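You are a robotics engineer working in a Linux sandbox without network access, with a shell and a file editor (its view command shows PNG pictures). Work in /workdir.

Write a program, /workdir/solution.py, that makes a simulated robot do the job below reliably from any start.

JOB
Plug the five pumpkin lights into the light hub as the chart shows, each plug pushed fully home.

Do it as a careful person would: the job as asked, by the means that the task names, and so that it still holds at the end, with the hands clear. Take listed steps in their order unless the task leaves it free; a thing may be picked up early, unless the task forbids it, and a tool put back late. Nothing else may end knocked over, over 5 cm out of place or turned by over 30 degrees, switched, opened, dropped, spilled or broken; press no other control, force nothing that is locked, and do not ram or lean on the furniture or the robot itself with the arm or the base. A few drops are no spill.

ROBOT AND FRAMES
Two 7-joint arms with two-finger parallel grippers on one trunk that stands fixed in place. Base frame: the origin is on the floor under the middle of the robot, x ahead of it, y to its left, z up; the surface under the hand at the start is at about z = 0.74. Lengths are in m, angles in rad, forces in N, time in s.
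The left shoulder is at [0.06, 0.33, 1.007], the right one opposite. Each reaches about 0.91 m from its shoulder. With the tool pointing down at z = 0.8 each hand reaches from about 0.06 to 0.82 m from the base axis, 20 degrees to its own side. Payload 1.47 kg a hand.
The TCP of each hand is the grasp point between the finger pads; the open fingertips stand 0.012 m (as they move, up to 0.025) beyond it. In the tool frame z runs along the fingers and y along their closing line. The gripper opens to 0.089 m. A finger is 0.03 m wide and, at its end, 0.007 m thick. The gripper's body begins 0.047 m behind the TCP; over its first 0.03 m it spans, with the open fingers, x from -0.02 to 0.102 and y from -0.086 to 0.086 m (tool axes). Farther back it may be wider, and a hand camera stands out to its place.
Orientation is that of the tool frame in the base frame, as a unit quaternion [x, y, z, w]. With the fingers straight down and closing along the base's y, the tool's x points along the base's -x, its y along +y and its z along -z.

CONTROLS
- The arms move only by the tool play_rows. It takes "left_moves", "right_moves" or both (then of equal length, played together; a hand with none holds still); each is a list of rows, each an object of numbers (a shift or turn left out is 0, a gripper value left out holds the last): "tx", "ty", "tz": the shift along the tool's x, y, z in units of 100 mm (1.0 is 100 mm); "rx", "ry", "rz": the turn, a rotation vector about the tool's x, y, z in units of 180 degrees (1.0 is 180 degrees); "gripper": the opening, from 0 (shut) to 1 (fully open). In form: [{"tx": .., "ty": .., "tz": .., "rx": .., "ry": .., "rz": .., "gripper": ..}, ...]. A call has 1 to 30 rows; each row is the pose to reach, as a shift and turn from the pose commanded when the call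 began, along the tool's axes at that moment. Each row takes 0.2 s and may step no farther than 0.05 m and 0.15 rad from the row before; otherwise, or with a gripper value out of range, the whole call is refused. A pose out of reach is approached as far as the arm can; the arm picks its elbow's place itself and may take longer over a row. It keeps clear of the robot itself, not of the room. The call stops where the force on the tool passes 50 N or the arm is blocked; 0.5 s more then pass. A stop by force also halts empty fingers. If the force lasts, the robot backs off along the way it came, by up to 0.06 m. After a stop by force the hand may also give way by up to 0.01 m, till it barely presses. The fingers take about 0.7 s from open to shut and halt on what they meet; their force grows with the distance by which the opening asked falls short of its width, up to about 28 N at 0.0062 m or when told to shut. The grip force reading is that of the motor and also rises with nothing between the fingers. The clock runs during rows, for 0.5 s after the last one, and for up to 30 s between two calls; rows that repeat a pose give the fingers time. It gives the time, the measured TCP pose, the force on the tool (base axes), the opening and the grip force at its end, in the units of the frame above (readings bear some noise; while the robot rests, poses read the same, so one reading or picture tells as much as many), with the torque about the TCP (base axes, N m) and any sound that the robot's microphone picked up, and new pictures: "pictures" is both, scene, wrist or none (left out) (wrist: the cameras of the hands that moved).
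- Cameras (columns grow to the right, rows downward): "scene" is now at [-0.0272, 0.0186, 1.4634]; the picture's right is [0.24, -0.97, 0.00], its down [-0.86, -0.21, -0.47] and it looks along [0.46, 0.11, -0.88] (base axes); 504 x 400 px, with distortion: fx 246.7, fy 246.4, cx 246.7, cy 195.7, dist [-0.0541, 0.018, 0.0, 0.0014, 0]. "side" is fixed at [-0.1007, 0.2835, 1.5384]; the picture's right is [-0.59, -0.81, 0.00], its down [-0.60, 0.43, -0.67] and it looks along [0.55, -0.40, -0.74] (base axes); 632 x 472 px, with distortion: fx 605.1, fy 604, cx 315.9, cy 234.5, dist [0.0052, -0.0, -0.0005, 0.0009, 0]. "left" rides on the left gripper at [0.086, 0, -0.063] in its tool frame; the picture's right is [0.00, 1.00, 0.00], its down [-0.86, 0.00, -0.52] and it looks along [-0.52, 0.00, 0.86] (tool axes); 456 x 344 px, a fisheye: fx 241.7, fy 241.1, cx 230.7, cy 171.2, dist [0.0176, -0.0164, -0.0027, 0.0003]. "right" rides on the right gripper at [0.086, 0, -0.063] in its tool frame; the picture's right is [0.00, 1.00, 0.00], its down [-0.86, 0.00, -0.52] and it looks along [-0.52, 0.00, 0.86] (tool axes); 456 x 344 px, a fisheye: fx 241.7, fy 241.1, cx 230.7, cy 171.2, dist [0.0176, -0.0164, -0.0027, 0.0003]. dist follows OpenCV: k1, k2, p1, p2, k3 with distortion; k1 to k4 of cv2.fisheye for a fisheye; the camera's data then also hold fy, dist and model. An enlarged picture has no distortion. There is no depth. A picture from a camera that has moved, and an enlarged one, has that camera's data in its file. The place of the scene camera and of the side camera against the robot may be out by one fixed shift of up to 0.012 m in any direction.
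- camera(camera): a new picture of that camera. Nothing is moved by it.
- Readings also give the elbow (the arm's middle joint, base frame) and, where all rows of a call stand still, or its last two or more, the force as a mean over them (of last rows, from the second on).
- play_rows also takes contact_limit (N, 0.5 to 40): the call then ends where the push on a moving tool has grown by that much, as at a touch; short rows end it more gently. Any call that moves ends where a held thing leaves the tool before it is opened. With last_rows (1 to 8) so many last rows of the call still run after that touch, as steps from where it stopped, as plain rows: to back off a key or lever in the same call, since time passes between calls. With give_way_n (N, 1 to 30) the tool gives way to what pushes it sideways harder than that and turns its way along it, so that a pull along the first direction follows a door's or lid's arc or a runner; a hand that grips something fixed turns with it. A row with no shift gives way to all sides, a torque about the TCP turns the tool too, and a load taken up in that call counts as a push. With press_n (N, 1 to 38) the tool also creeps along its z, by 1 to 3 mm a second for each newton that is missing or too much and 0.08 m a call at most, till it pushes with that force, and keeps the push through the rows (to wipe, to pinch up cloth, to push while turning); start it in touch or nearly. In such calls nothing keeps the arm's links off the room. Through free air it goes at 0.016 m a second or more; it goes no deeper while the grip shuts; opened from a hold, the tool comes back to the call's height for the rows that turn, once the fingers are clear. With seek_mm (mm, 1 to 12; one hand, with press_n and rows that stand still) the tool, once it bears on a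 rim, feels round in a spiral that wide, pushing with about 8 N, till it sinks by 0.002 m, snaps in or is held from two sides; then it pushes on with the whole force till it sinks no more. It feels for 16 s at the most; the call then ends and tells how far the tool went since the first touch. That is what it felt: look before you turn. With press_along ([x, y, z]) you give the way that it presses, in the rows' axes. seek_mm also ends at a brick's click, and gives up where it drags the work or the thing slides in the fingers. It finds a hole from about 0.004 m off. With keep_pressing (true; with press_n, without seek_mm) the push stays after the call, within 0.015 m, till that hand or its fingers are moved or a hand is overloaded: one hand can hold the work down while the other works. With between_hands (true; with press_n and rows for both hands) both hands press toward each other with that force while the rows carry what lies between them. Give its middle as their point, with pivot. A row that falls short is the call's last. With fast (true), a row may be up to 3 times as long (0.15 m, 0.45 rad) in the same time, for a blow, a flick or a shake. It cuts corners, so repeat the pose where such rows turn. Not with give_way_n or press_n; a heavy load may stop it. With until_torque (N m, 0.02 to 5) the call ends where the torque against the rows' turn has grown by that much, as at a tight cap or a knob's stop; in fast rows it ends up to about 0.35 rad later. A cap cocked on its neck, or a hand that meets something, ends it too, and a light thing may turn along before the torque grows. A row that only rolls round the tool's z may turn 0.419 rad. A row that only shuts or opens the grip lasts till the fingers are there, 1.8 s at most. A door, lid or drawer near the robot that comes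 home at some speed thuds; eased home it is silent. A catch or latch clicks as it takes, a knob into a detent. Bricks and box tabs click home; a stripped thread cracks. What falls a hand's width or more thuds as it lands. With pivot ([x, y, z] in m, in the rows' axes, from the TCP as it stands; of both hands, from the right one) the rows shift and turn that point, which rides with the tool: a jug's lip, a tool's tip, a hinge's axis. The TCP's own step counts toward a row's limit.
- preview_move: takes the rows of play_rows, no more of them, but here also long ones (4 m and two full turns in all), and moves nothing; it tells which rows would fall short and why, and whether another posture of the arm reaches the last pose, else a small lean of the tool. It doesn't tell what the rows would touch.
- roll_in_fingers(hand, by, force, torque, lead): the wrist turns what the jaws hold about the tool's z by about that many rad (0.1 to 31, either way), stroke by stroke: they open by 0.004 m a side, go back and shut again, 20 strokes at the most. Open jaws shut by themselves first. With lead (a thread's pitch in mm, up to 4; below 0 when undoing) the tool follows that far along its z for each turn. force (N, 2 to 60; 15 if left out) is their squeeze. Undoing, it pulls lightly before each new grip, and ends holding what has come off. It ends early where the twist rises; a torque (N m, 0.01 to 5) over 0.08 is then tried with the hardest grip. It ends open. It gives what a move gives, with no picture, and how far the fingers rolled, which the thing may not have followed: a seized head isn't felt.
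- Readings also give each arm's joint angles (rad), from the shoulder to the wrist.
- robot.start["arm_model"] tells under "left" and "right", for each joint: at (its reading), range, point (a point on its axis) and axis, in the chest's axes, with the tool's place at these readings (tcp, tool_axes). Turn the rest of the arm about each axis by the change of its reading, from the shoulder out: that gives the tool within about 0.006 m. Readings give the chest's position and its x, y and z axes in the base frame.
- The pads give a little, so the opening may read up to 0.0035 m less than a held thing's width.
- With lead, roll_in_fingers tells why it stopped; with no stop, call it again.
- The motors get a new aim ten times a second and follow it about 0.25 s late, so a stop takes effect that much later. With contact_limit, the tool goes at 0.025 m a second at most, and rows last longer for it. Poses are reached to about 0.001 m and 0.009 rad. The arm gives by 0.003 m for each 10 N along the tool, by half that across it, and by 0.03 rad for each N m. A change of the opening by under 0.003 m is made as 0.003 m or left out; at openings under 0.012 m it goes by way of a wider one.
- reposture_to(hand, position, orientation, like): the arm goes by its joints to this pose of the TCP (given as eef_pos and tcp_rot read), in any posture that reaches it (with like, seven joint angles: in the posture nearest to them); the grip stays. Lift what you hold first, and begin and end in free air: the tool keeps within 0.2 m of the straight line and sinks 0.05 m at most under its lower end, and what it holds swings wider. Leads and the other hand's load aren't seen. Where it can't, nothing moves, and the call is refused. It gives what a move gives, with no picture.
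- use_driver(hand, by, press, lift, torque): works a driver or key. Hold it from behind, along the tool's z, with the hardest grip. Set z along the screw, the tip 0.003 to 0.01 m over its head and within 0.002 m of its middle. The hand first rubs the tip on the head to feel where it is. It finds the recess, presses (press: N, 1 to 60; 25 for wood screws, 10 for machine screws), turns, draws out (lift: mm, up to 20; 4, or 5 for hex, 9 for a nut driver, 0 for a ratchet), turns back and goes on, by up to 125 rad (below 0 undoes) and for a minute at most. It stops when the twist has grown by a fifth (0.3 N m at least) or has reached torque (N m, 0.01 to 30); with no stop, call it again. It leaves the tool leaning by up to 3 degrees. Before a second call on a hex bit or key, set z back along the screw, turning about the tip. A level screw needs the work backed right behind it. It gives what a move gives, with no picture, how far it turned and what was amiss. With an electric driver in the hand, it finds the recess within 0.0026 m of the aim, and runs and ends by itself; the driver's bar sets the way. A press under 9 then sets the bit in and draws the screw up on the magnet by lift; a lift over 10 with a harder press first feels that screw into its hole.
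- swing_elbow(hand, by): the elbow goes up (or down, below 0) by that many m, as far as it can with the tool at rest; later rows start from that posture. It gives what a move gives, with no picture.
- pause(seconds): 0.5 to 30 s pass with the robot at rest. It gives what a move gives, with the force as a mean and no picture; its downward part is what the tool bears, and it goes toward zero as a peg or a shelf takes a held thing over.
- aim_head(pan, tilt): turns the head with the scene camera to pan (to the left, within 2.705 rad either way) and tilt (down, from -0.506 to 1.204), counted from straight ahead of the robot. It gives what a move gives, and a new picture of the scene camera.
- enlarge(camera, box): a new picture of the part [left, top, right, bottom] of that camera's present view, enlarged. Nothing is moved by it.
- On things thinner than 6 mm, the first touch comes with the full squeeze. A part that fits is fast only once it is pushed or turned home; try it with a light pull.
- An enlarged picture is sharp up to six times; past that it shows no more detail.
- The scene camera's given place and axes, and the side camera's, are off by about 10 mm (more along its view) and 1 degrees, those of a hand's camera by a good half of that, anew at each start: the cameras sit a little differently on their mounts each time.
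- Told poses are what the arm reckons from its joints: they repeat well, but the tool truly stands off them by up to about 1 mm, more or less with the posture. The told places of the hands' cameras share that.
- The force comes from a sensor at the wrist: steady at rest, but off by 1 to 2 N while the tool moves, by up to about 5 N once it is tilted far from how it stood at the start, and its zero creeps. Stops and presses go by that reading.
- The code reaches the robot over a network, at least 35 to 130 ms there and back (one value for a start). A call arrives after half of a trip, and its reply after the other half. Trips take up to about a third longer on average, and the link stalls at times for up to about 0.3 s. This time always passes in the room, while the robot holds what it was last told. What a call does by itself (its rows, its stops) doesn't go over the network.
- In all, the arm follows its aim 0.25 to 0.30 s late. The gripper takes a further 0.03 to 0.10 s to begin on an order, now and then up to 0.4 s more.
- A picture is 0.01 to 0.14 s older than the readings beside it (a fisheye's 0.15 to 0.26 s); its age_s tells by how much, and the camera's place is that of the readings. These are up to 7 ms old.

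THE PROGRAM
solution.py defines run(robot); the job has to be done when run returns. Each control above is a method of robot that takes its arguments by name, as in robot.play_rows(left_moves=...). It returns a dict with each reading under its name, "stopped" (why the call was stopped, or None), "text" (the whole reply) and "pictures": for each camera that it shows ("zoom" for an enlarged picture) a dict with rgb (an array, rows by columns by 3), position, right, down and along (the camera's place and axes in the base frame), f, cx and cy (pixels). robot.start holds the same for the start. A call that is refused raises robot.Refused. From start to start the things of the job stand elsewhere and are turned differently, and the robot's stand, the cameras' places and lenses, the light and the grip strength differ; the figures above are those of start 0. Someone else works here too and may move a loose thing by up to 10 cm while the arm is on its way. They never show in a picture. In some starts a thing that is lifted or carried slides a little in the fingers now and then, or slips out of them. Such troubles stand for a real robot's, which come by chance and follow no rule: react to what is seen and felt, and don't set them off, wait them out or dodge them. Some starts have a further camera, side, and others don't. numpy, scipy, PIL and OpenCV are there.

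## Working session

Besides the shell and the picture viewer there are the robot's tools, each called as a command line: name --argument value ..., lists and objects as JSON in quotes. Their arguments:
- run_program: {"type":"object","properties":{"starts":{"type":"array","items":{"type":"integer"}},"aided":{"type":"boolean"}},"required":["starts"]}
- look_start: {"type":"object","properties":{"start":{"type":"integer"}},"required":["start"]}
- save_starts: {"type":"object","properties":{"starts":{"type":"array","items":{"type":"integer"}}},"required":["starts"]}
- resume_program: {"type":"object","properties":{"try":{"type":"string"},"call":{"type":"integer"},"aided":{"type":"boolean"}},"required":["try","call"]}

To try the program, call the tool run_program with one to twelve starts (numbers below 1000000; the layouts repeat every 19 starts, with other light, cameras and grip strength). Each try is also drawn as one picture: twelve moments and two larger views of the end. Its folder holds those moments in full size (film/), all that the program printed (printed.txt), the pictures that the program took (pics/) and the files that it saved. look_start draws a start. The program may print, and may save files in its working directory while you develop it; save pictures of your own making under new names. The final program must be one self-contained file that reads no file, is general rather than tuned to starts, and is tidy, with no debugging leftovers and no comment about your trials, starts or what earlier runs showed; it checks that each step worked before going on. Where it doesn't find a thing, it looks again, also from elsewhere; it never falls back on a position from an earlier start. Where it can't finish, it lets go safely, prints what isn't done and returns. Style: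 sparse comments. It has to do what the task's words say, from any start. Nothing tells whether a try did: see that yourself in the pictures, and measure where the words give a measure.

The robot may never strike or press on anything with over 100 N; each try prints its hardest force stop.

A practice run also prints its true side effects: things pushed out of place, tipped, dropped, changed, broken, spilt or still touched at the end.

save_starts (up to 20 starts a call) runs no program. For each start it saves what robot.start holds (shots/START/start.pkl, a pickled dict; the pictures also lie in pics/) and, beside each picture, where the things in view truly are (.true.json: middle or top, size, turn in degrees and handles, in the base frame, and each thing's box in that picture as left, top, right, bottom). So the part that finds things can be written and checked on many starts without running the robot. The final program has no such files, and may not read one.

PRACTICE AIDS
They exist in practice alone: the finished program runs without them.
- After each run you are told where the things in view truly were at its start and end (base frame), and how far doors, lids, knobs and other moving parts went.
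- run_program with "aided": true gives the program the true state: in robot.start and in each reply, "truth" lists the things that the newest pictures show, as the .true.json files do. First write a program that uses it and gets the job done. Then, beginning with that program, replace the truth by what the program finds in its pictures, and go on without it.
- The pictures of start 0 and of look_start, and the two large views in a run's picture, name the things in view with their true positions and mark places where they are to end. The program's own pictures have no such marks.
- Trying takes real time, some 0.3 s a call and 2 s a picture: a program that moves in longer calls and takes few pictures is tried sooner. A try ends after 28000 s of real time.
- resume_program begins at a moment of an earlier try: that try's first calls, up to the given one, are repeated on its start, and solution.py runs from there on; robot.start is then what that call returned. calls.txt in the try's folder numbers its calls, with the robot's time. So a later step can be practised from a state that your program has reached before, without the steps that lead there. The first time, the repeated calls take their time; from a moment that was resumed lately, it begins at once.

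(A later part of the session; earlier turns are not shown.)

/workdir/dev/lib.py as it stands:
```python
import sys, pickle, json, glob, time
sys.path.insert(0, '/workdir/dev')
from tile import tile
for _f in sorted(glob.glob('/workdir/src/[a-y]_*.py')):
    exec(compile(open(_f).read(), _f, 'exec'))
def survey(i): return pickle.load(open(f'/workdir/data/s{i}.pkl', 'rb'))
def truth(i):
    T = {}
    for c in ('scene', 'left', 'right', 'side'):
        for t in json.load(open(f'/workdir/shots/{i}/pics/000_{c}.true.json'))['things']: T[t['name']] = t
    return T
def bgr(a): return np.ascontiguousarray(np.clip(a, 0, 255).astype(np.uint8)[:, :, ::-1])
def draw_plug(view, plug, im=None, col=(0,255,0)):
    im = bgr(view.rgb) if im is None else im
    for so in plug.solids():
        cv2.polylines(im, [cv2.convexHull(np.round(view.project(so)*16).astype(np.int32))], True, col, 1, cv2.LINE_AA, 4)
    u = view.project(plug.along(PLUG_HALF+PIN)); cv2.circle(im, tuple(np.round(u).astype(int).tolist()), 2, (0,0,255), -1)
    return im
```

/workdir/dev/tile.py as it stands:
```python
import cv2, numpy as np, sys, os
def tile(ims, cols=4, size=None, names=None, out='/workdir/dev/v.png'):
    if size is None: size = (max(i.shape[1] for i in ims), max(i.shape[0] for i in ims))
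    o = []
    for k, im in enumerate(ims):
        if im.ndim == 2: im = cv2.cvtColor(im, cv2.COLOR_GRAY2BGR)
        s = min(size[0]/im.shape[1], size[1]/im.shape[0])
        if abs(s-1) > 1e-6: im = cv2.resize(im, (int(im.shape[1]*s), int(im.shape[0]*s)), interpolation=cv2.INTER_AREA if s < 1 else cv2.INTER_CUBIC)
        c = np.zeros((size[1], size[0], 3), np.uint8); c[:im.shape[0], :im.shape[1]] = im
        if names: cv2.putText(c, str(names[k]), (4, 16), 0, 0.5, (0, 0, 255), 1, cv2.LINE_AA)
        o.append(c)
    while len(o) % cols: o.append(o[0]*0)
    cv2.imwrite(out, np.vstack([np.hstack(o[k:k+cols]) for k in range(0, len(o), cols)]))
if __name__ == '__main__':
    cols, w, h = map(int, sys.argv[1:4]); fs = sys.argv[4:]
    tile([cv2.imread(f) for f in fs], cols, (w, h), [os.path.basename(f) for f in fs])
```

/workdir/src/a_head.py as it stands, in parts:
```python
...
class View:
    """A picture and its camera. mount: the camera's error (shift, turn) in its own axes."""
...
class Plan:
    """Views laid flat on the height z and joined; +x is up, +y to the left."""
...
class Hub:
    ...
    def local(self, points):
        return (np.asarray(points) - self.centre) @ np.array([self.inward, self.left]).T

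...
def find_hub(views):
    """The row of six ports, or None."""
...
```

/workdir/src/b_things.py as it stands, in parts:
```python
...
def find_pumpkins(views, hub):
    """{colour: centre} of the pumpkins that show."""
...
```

View /workdir/dev/v.png

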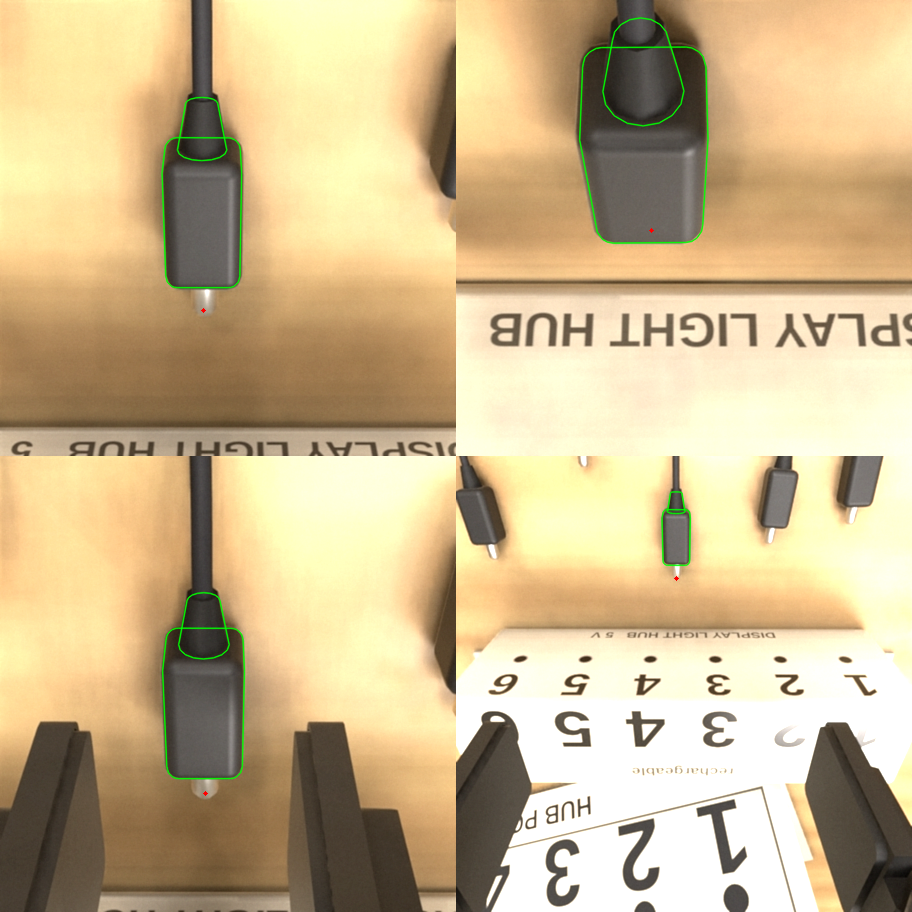

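```bash
cd /workdir; ls runs/004_start0/film runs/004_start0/pics; cat runs/004_start0/calls.txt | cut -c1-200; python3 - <<'E'
import cv2,glob
for f in sorted(glob.glob('runs/004_start0/film/*'))[:3]: print(f, cv2.imread(f).shape)
E
```

```text
runs/004_start0/film:
00_0s.png
01_0s.png
02_7s.png
03_7s.png
04_13s.png
05_13s.png
06_20s.png
07_20s.png
08_23s.png
09_23s.png
10_23s.png
11_23s.png

runs/004_start0/pics:
000_left.json
000_left.png
000_right.json
000_right.png
000_scene.json
000_scene.png
000_side.json
000_side.png
003_right.json
003_right.png
004_zoom.json
004_zoom.png
007_right.json
007_right.png
008_zoom.json
008_zoom.png
011_right.json
011_right.png
012_zoom.json
012_zoom.png
014_right.json
014_right.png
015_zoom.json
015_zoom.png
018_right.json
018_right.png
019_zoom.json
019_zoom.png
022_right.json
022_right.png
023_zoom.json
023_zoom.png
024_zoom.json
024_zoom.png
027_right.json
027_right.png
028_zoom.json
028_zoom.png
029_zoom.json
029_zoom.png
031_right.json
031_right.png
032_zoom.json
032_zoom.png
033_right.json
033_right.png
033_scene.json
033_scene.png
034_right.json
034_right.png
035_zoom.json
035_zoom.png
036_zoom.json
036_zoom.png
037_side.json
037_side.png
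1 1.6 s play_rows
2 4.4 s play_rows
3 4.4 s camera
4 4.5 s enlarge
5 7.3 s play_rows
6 7.3 s camera
7 7.4 s enlarge
8 8.4 s play_rows
9 9.8 s play_rows
10 9.8 s camera
11 9.9 s enlarge
12 11.2 s play_rows
13 11.3 s camera
14 11.3 s enlarge
15 12.7 s play_rows
16 12.8 s camera
17 12.8 s enlarge
18 13.8 s play_rows
19 15.8 s play_rows
20 15.8 s camera
21 16.1 s enlarge
22 16.1 s enlarge
23 19.8 s play_rows
24 19.9 s camera
25 19.9 s enlarge
26 20.0 s enlarge
27 21.4 s play_rows
28 21.4 s camera
29 21.4 s enlarge
30 22.8 s play_rows
31 22.9 s camera
32 22.9 s enlarge
33 23.0 s enlarge
34 23.1 s camera
runs/004_start0/film/00_0s.png (400, 640, 3)
runs/004_start0/film/01_0s.png (400, 640, 3)
runs/004_start0/film/02_7s.png (400, 640, 3)
```

View /workdir/runs/004_start0/film.png

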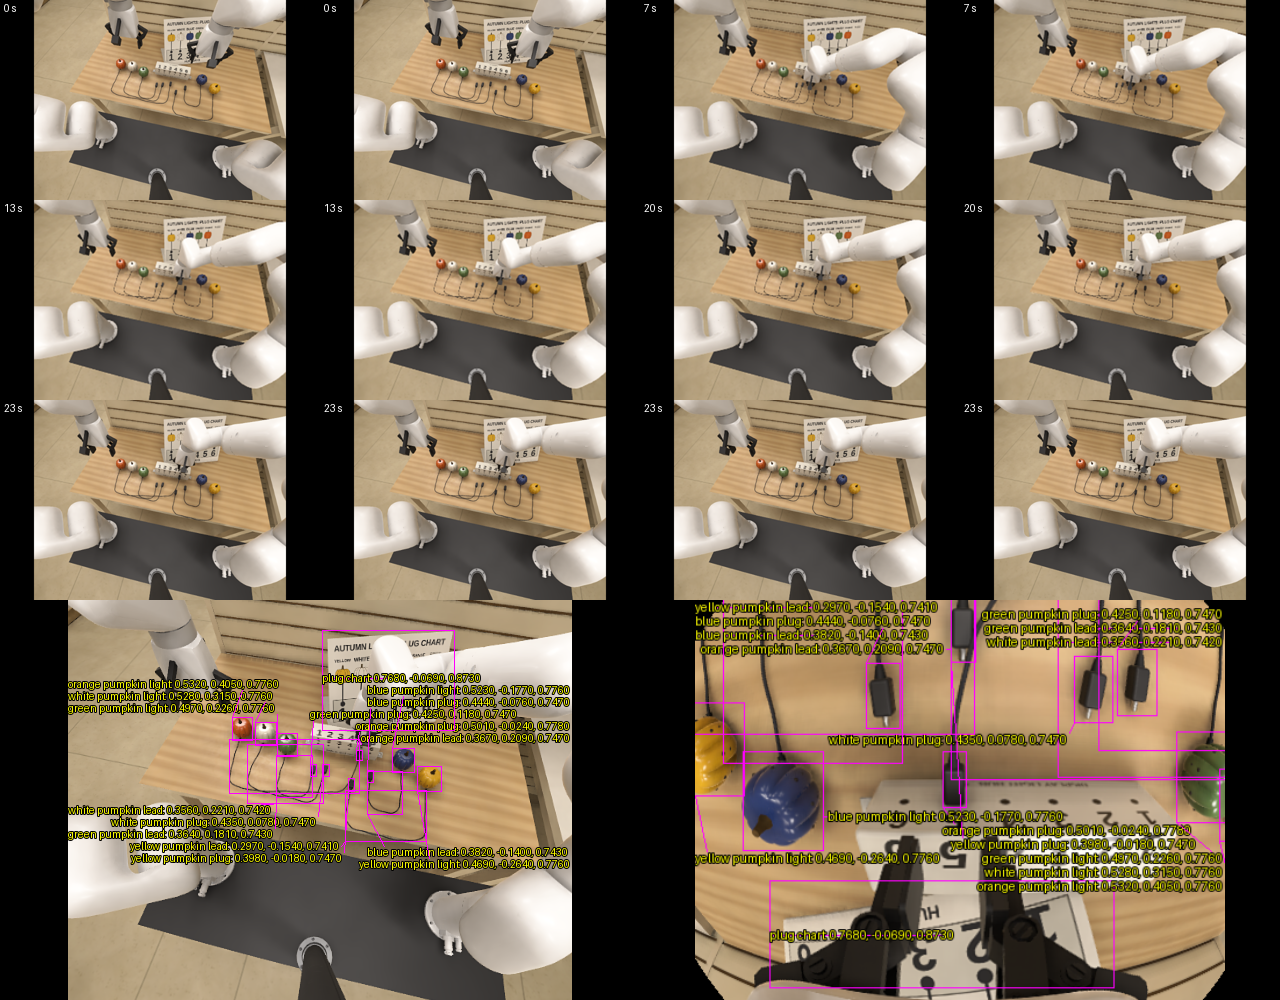

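```bash
cd /workdir; cat > dev/t8.py <<'E'
from lib import *
ims=[]
for i in range(19):
    s=survey(i); V=[View(z) for z in s['zoom']]; T=truth(i)
    hub=find_hub(V)
    plan=Plan(V,hub.table+0.005,hub.centre-[0.33,0.42,0],hub.centre+[0.09,0.5,0],0.0019)
    ims.append(bgr(plan.rgb))
tile(ims,4,names=range(19))
E
python3 dev/t8.py
```

```text
(no output)
```

View /workdir/dev/v.png

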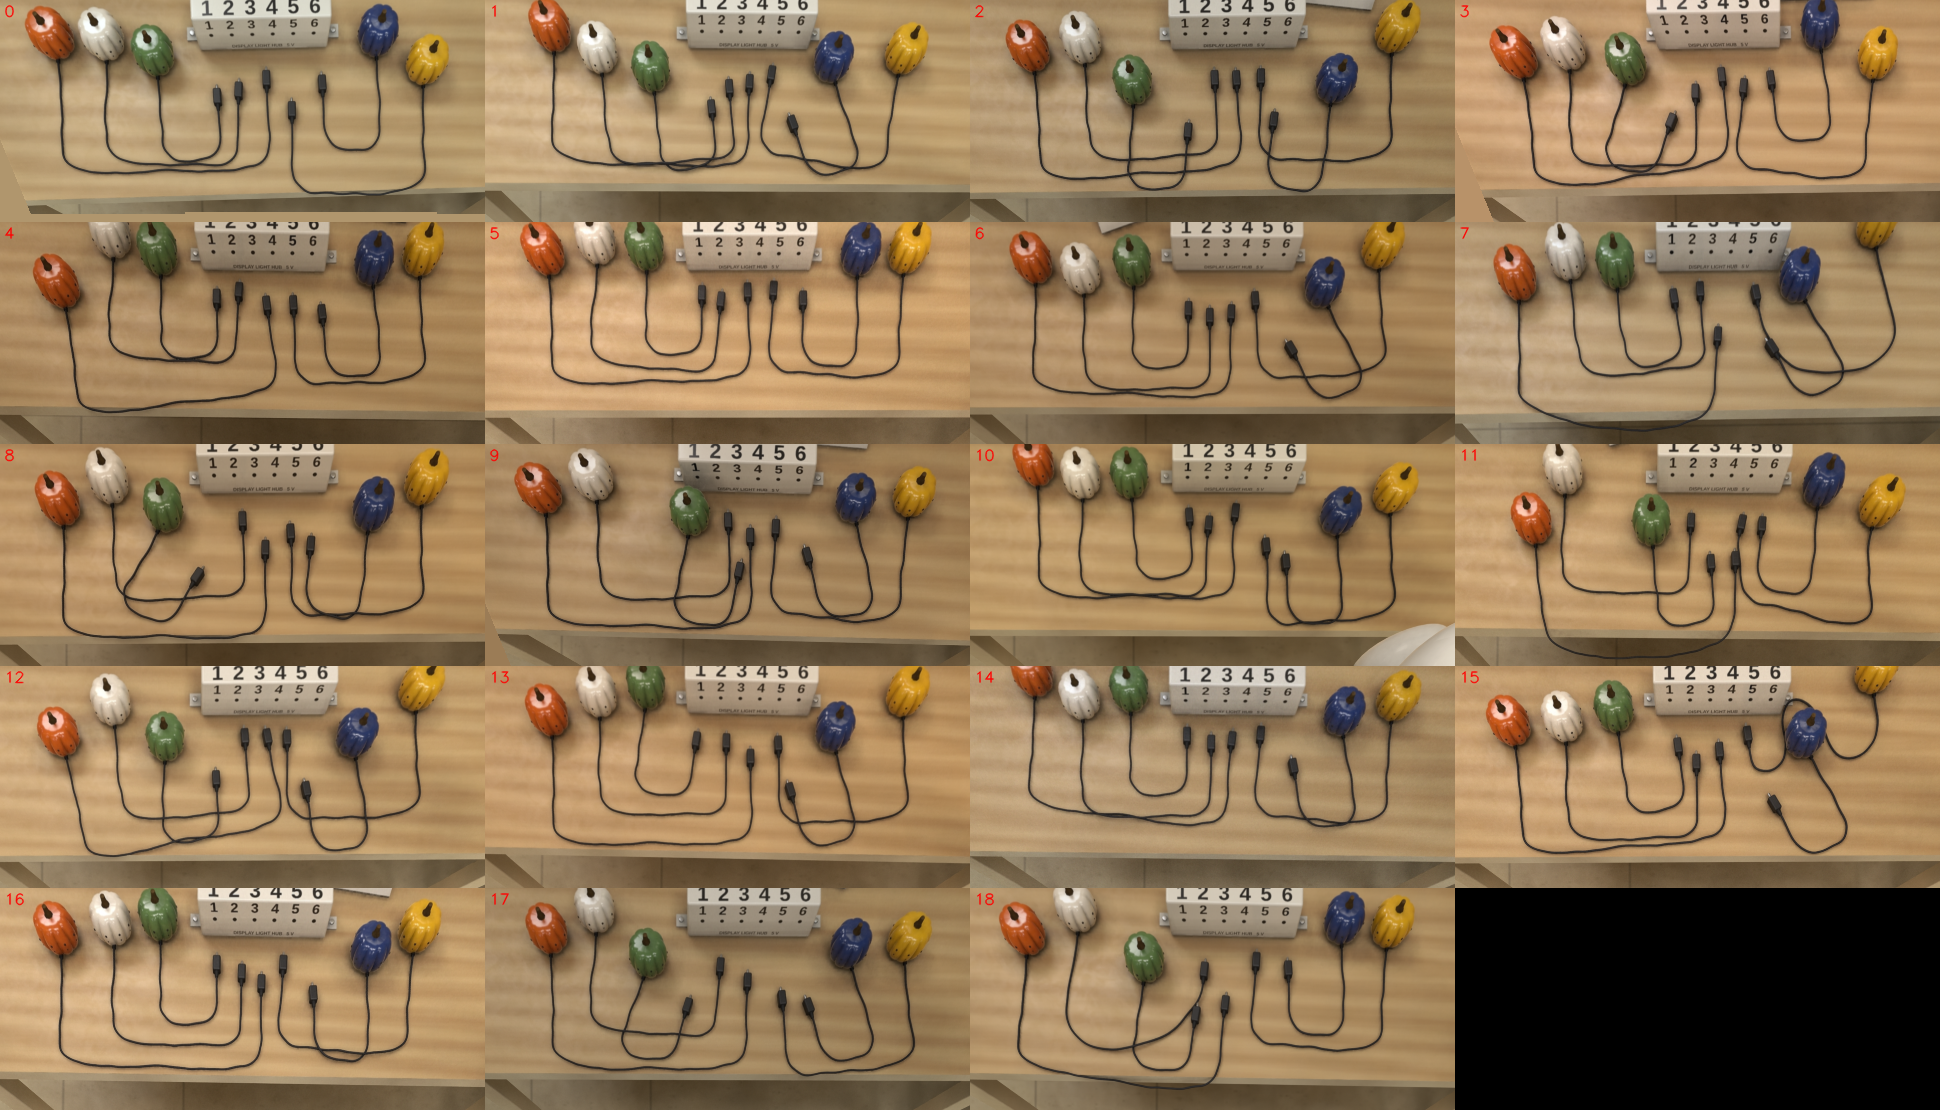

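```bash
cd /workdir; cat > dev/t9.py <<'E'
from lib import *
for i in range(19):
    s=survey(i); V=[View(z) for z in s['zoom']]; T=truth(i)
    h=[t for n,t in T.items() if 'hub' in n][0]
    c=np.array(h['centre']); face=c[0]-0.03
    st=pickle.load(open(f'shots/{i}/start.pkl','rb'))
    d=lambda sy,y: np.hypot(face-0.02-0.06,c[1]+y-sy)
    ch=T.get('plug chart',{}).get('centre')
    print(i,np.round([face,c[1]],3),h['yaw'],'L',round(d(0.33,-0.06),3),'R',round(d(-0.33,0.09),3),st['chest position'],np.round(np.array(ch)-[face,c[1],0],2), {k[:1]:np.round((np.array(T[k+' pumpkin light']['centre'])[:2]-[face,c[1]])*1000).astype(int).tolist() for k in ('green','blue')})
print(h)
E
python3 dev/t9.py
```

```text
Traceback (most recent call last):
  File "/workdir/dev/t9.py", line 4, in <module>
    h=[t for n,t in T.items() if 'hub' in n][0]
      ~~~~~~~~~~~~~~~~~~~~~~~~~~~~~~~~~~~~~~^^^
IndexError: list index out of range
```

```bash
cd /workdir; cat > dev/t9.py <<'E'
from lib import *
for i in range(19):
    s=survey(i); V=[View(z) for z in s['zoom']]; T=truth(i); T.update(s['truth'])
    hub=find_hub(V); P=find_pumpkins(V,hub)
    off=np.mean([np.array(T[c+' pumpkin light']['centre'])-P[c] for c in P if c+' pumpkin light' in T],0)
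    c=hub.centre+off; face=c[0]
    st=pickle.load(open(f'shots/{i}/start.pkl','rb'))
    d=lambda sy,y: np.hypot(face-0.02-0.06,c[1]+y-sy)
    ch=T.get('plug chart',{}).get('centre')
    print(i,np.round([face,c[1]],3),'L',round(d(0.33,-0.06),3),'R',round(d(-0.33,0.09),3),np.round(np.array(ch)-[face,c[1],0],2), {k[:1]:np.round(hub.local(P[k])*1000).astype(int).tolist() for k in ('green','blue')})
print(list(T)); print(T['plug chart']); print(T['green pumpkin lead']); print(T['green pumpkin light'])
E
python3 dev/t9.py
```

```text
Traceback (most recent call last):
  File "/workdir/dev/t9.py", line 10, in <module>
    print(i,np.round([face,c[1]],3),'L',round(d(0.33,-0.06),3),'R',round(d(-0.33,0.09),3),np.round(np.array(ch)-[face,c[1],0],2), {k[:1]:np.round(hub.local(P[k])*1000).astype(int).tolist() for k in ('green','blue')})
                                                                                                   ~~~~~~~~~~~~^~~~~~~~~~~~~~
TypeError: unsupported operand type(s) for -: 'NoneType' and 'float'
```

```bash
cd /workdir; sed -i "s/np.round(np.array(ch)-\[face,c\[1\],0\],2)/ch and np.round(np.array(ch)-[face,c[1],0],2)/; s/print(T\['plug chart'\]); //" dev/t9.py; python3 dev/t9.py
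```

```text
0 [0.514 0.025] L 0.567 R 0.622 None {'g': [-17, 204], 'b': [13, -214]}
1 [ 0.661 -0.069] L 0.74 R 0.678 None {'g': [-56, 182], 'b': [-32, -156]}
2 [ 0.564 -0.069] L 0.667 R 0.598 [ 0.19 -0.06  0.87] {'g': [-74, 190], 'b': [-75, -187]}
3 [0.661 0.078] L 0.659 R 0.765 [ 0.19 -0.09  0.87] {'g': [-37, 169], 'b': [25, -190]}
4 [0.661 0.029] L 0.684 R 0.735 None {'g': [18, 195], 'b': [6, -205]}
5 [ 0.613 -0.019] L 0.671 R 0.667 None {'g': [30, 193], 'b': [21, -207]}
6 [ 0.612 -0.069] L 0.703 R 0.637 None {'g': [-1, 189], 'b': [-39, -166]}
7 [ 0.711 -0.119] L 0.811 R 0.699 None {'g': [-3, 193], 'b': [-29, -147]}
8 [ 0.661 -0.017] L 0.71 R 0.707 None {'g': [-43, 186], 'b': [-43, -202]}
9 [0.511 0.027] L 0.564 R 0.621 [ 0.2  -0.01  0.87] {'g': [-55, 106], 'b': [-18, -200]}
10 [ 0.562 -0.12 ] L 0.702 R 0.568 None {'g': [16, 196], 'b': [-48, -196]}
11 [ 0.661 -0.119] L 0.773 R 0.654 None {'g': [-73, 126], 'b': [6, -191]}
12 [ 0.564 -0.12 ] L 0.703 R 0.569 None {'g': [-58, 185], 'b': [-50, -169]}
13 [ 0.611 -0.07 ] L 0.702 R 0.636 None {'g': [35, 192], 'b': [-36, -160]}
14 [ 0.512 -0.07 ] L 0.631 R 0.556 [0.25 0.04 0.87] {'g': [32, 195], 'b': [-5, -203]}
15 [ 0.564 -0.073] L 0.669 R 0.596 [0.24 0.11 0.87] {'g': [-2, 196], 'b': [-51, -159]}
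16 [ 0.609 -0.021] L 0.67 R 0.663 None {'g': [17, 195], 'b': [-34, -199]}
17 [ 0.562 -0.119] L 0.701 R 0.568 [ 0.25 -0.01  0.87] {'g': [-51, 188], 'b': [-28, -186]}
18 [ 0.561 -0.022] L 0.634 R 0.624 [ 0.27 -0.1   0.87] {'g': [-61, 165], 'b': [21, -204]}
['orange pumpkin lead', 'orange pumpkin plug', 'white pumpkin lead', 'white pumpkin plug', 'green pumpkin lead', 'green pumpkin plug', 'blue pumpkin lead', 'blue pumpkin plug', 'yellow pumpkin lead', 'yellow pumpkin plug', 'green pumpkin light', 'blue pumpkin light', 'white pumpkin light', 'orange pumpkin light', 'yellow pumpkin light', 'plug chart']
{'name': 'green pumpkin lead', 'centre': [0.364, 0.122, 0.743], 'corners': [[0.326, 0.156, 0.742], [0.318, 0.074, 0.742], [0.391, 0.052, 0.747], [0.468, 0.148, 0.747]], 'top_z': 0.748}
{'name': 'green pumpkin light', 'centre': [0.503, 0.143, 0.776], 'size': [0.069, 0.069, 0.072], 'yaw': -99.0, 'tilt': 0, 'foot_top_z': [0.74, 0.812]}
```

```bash
cd /workdir; cat > dev/t10.py <<'E'
from lib import *
ims=[];names=[]
for n in 'cdef':
    r=pickle.load(open(f'runs/004_start0/{n}.pkl','rb')); z=r['pictures']['zoom']; print(n,z['position'],z['f'],z['cx'],z['cy'])
    ims.append(bgr(z['rgb']*1.6)); names.append(n)
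for n in ('df','ff'):
    r=pickle.load(open(f'runs/004_start0/{n}.pkl','rb')); ims.append(bgr(r['pictures']['right']['rgb']*1.6)); names.append(n); print(r['right_eef_pos'],r['right_tcp_rot'],r['right_width'])
tile(ims,3,(456,456),names)
print({k:v for k,v in r['pictures']['right'].items() if k!='rgb'})
E
python3 dev/t10.py; grep -n "" runs/004_start0/printed.txt | cut -c1-420 | tail -32
```

```text
c [0.3652 0.0272 0.8315] 794.9 230.3 159.2
d [0.3637 0.0269 0.8814] 794.9 230.3 159.2
e [ 0.3886 -0.0224  0.8643] 794.9 230.3 159.2
f [ 0.4018 -0.0225  0.8647] 794.9 230.3 159.2
117:right_mean force: [-0.75, -0.32, 0.11]
118:right_ft_torque: [0.0, 0.0, 0.0]
119:right_width: 0.0259
120:right_grip_force: 0.1
121:right_joint angles: [0.675, 0.445, -0.068, 1.969, 0.045, 0.731, -2.56]
122:right_elbow: [0.198, -0.2252, 1.249]
123:right joints allow a turn about the tool's z of: [6.283, -1.222]
124:chest position: [0.0001, -0.0, 1.007]
125:chest axes: [[1.0, 0.0, 0.0], [0.0, 1.0, 0.0], [0.0, 0.0, 1.0]]
126:head pan, tilt: [0.243, 1.082]
127:move right [ 0.4978 -0.0231  0.8788] -> [0.4977, -0.0236, 0.8794] [0.001, 1.0, 0.0, -0.001] F [-0.2, 0.0, 0.0] w 0.0259 0.0 t 22.8 None
128:time_s: 22.8
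129:left_eef_pos: [0.3598, 0.3594, 1.0498]
130:left_tcp_rot: [0.001, 1.0, 0.0, 0.0]
131:left_ft_force: [-0.4, -0.1, 0.0]
132:left_ft_torque: [0.01, -0.05, 0.0]
133:left_width: 0.089
134:left_grip_force: 0.1
135:left_joint angles: [0.967, -0.897, -0.691, 2.313, -0.522, 1.593, -2.667]
136:left_elbow: [-0.028, 0.5171, 1.221]
137:right_eef_pos: [0.4977, -0.0236, 0.8794]
138:right_tcp_rot: [0.001, 1.0, 0.0, -0.001]
139:right_ft_force: [-0.2, 0.0, 0.0]
140:right_ft_torque: [0.0, -0.03, 0.0]
141:right_width: 0.0259
142:right_grip_force: 0.0
143:right_joint angles: [0.663, 0.307, -0.058, 1.909, 0.023, 0.925, -2.545]
144:right_elbow: [0.1712, -0.247, 1.2701]
145:right joints allow a turn about the tool's z of: [6.283, -0.524]
146:chest position: [0.0001, -0.0, 1.007]
147:chest axes: [[1.0, 0.0, 0.0], [0.0, 1.0, 0.0], [0.0, 0.0, 1.0]]
148:head pan, tilt: [0.243, 1.082]Traceback (most recent call last):
  File "/workdir/dev/t10.py", line 7, in <module>
    r=pickle.load(open(f'runs/004_start0/{n}.pkl','rb')); ims.append(bgr(r['pictures']['right']['rgb']*1.6)); names.append(n); print(r['right_eef_pos'],r['right_tcp_rot'],r['right_width'])
                                                                                                                                     ~^^^^^^^^^^^^^^^^^
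KeyError: 'right_eef_pos'
```

View /workdir/dev/v.png

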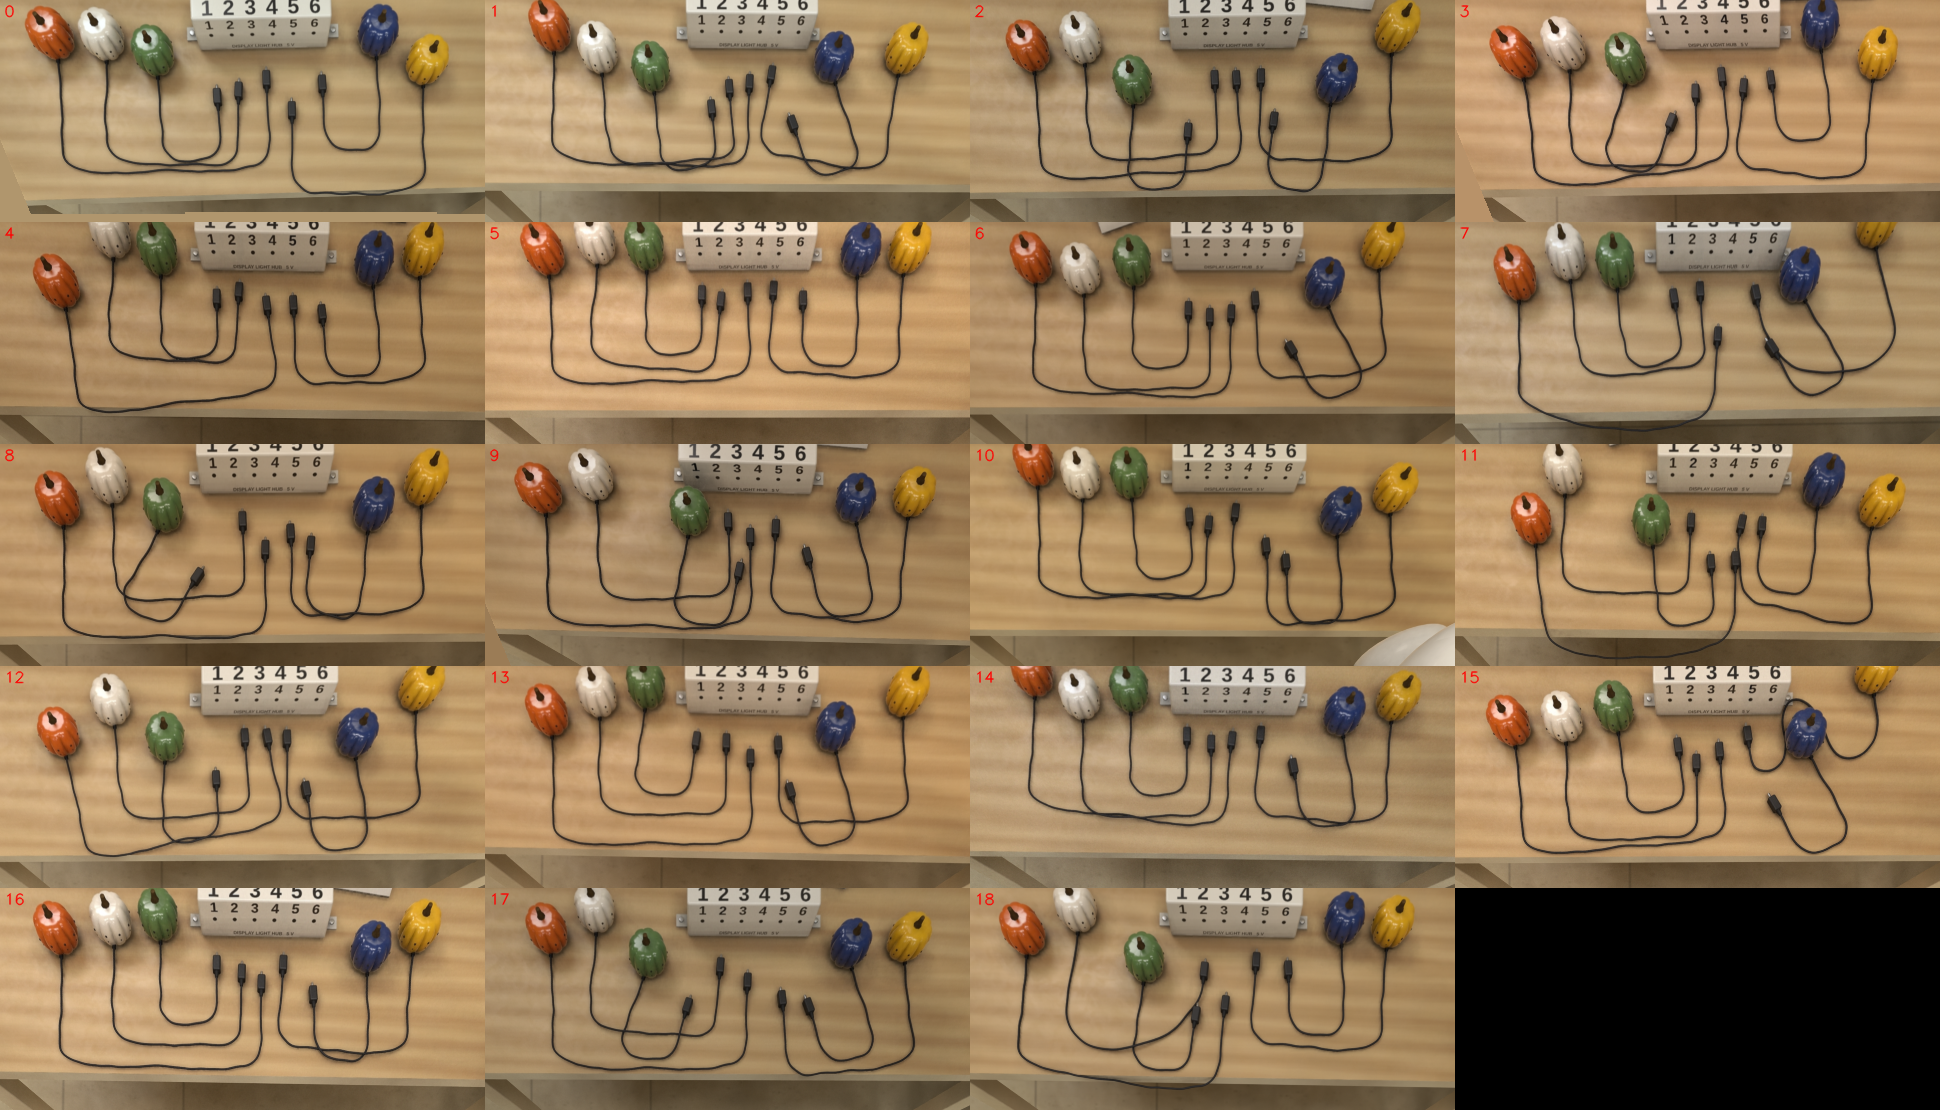

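```bash
cd /workdir; sed -i "s/; print(r\['right_eef_pos'\].*$//" dev/t10.py; python3 dev/t10.py; grep -n "allow a turn" runs/00*/printed.txt | cut -c1-120 | head -20; grep -n -i -A3 "heard\|since the first" runs/004_start0/printed.txt | cut -c1-600 | head -20
```

```text
c [0.3652 0.0272 0.8315] 794.9 230.3 159.2
d [0.3637 0.0269 0.8814] 794.9 230.3 159.2
e [ 0.3886 -0.0224  0.8643] 794.9 230.3 159.2
f [ 0.4018 -0.0225  0.8647] 794.9 230.3 159.2
{'position': array([ 0.4018, -0.0225,  0.8646]), 'right': array([-1.2e-03,  1.0e+00, -9.0e-04]), 'down': array([0.8585, 0.0015, 0.513 ]), 'along': array([ 5.130e-01, -2.000e-04, -8.585e-01]), 'f': 241.7, 'cx': 230.7, 'cy': 171.2, 'fy': 241.1, 'dist': array([ 0.0176, -0.0164, -0.0027,  0.0003]), 'model': 'fisheye', 'age_s': 0.176}
runs/002_start0/printed.txt:21:right joints allow a turn about the tool's z of: [5.585, -0.698]
runs/004_start0/printed.txt:21:right joints allow a turn about the tool's z of: [6.109, -1.222]
runs/004_start0/printed.txt:47:right joints allow a turn about the tool's z of: [6.109, -1.222]
runs/004_start0/printed.txt:72:right joints allow a turn about the tool's z of: [6.283, -1.222]
runs/004_start0/printed.txt:96:right joints allow a turn about the tool's z of: [6.283, -1.222]
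runs/004_start0/printed.txt:123:right joints allow a turn about the tool's z of: [6.283, -1.222]
runs/004_start0/printed.txt:145:right joints allow a turn about the tool's z of: [6.283, -0.524]
97:the right tool went since the first touch: [0.007, 0.0006, 0.0004]
98-chest position: [0.0001, -0.0, 1.007]
99-chest axes: [[1.0, 0.0, 0.0], [0.0, 1.0, 0.0], [0.0, 0.0, 1.0]]
100-head pan, tilt: [0.243, 1.082]
101:heard: snap
102-stopped in row 15 (right hand): it sank and bears again, or is held from two sides; the commanded pose is now the measured one
103-move right [ 0.4978 -0.0231  0.7988] -> [0.4981, -0.0231, 0.7984] [0.001, 1.0, 0.0, 0.0] F [0.0, 0.0, 0.2] w 0.0259 0.1 t 21.4 None
104-time_s: 21.4
```

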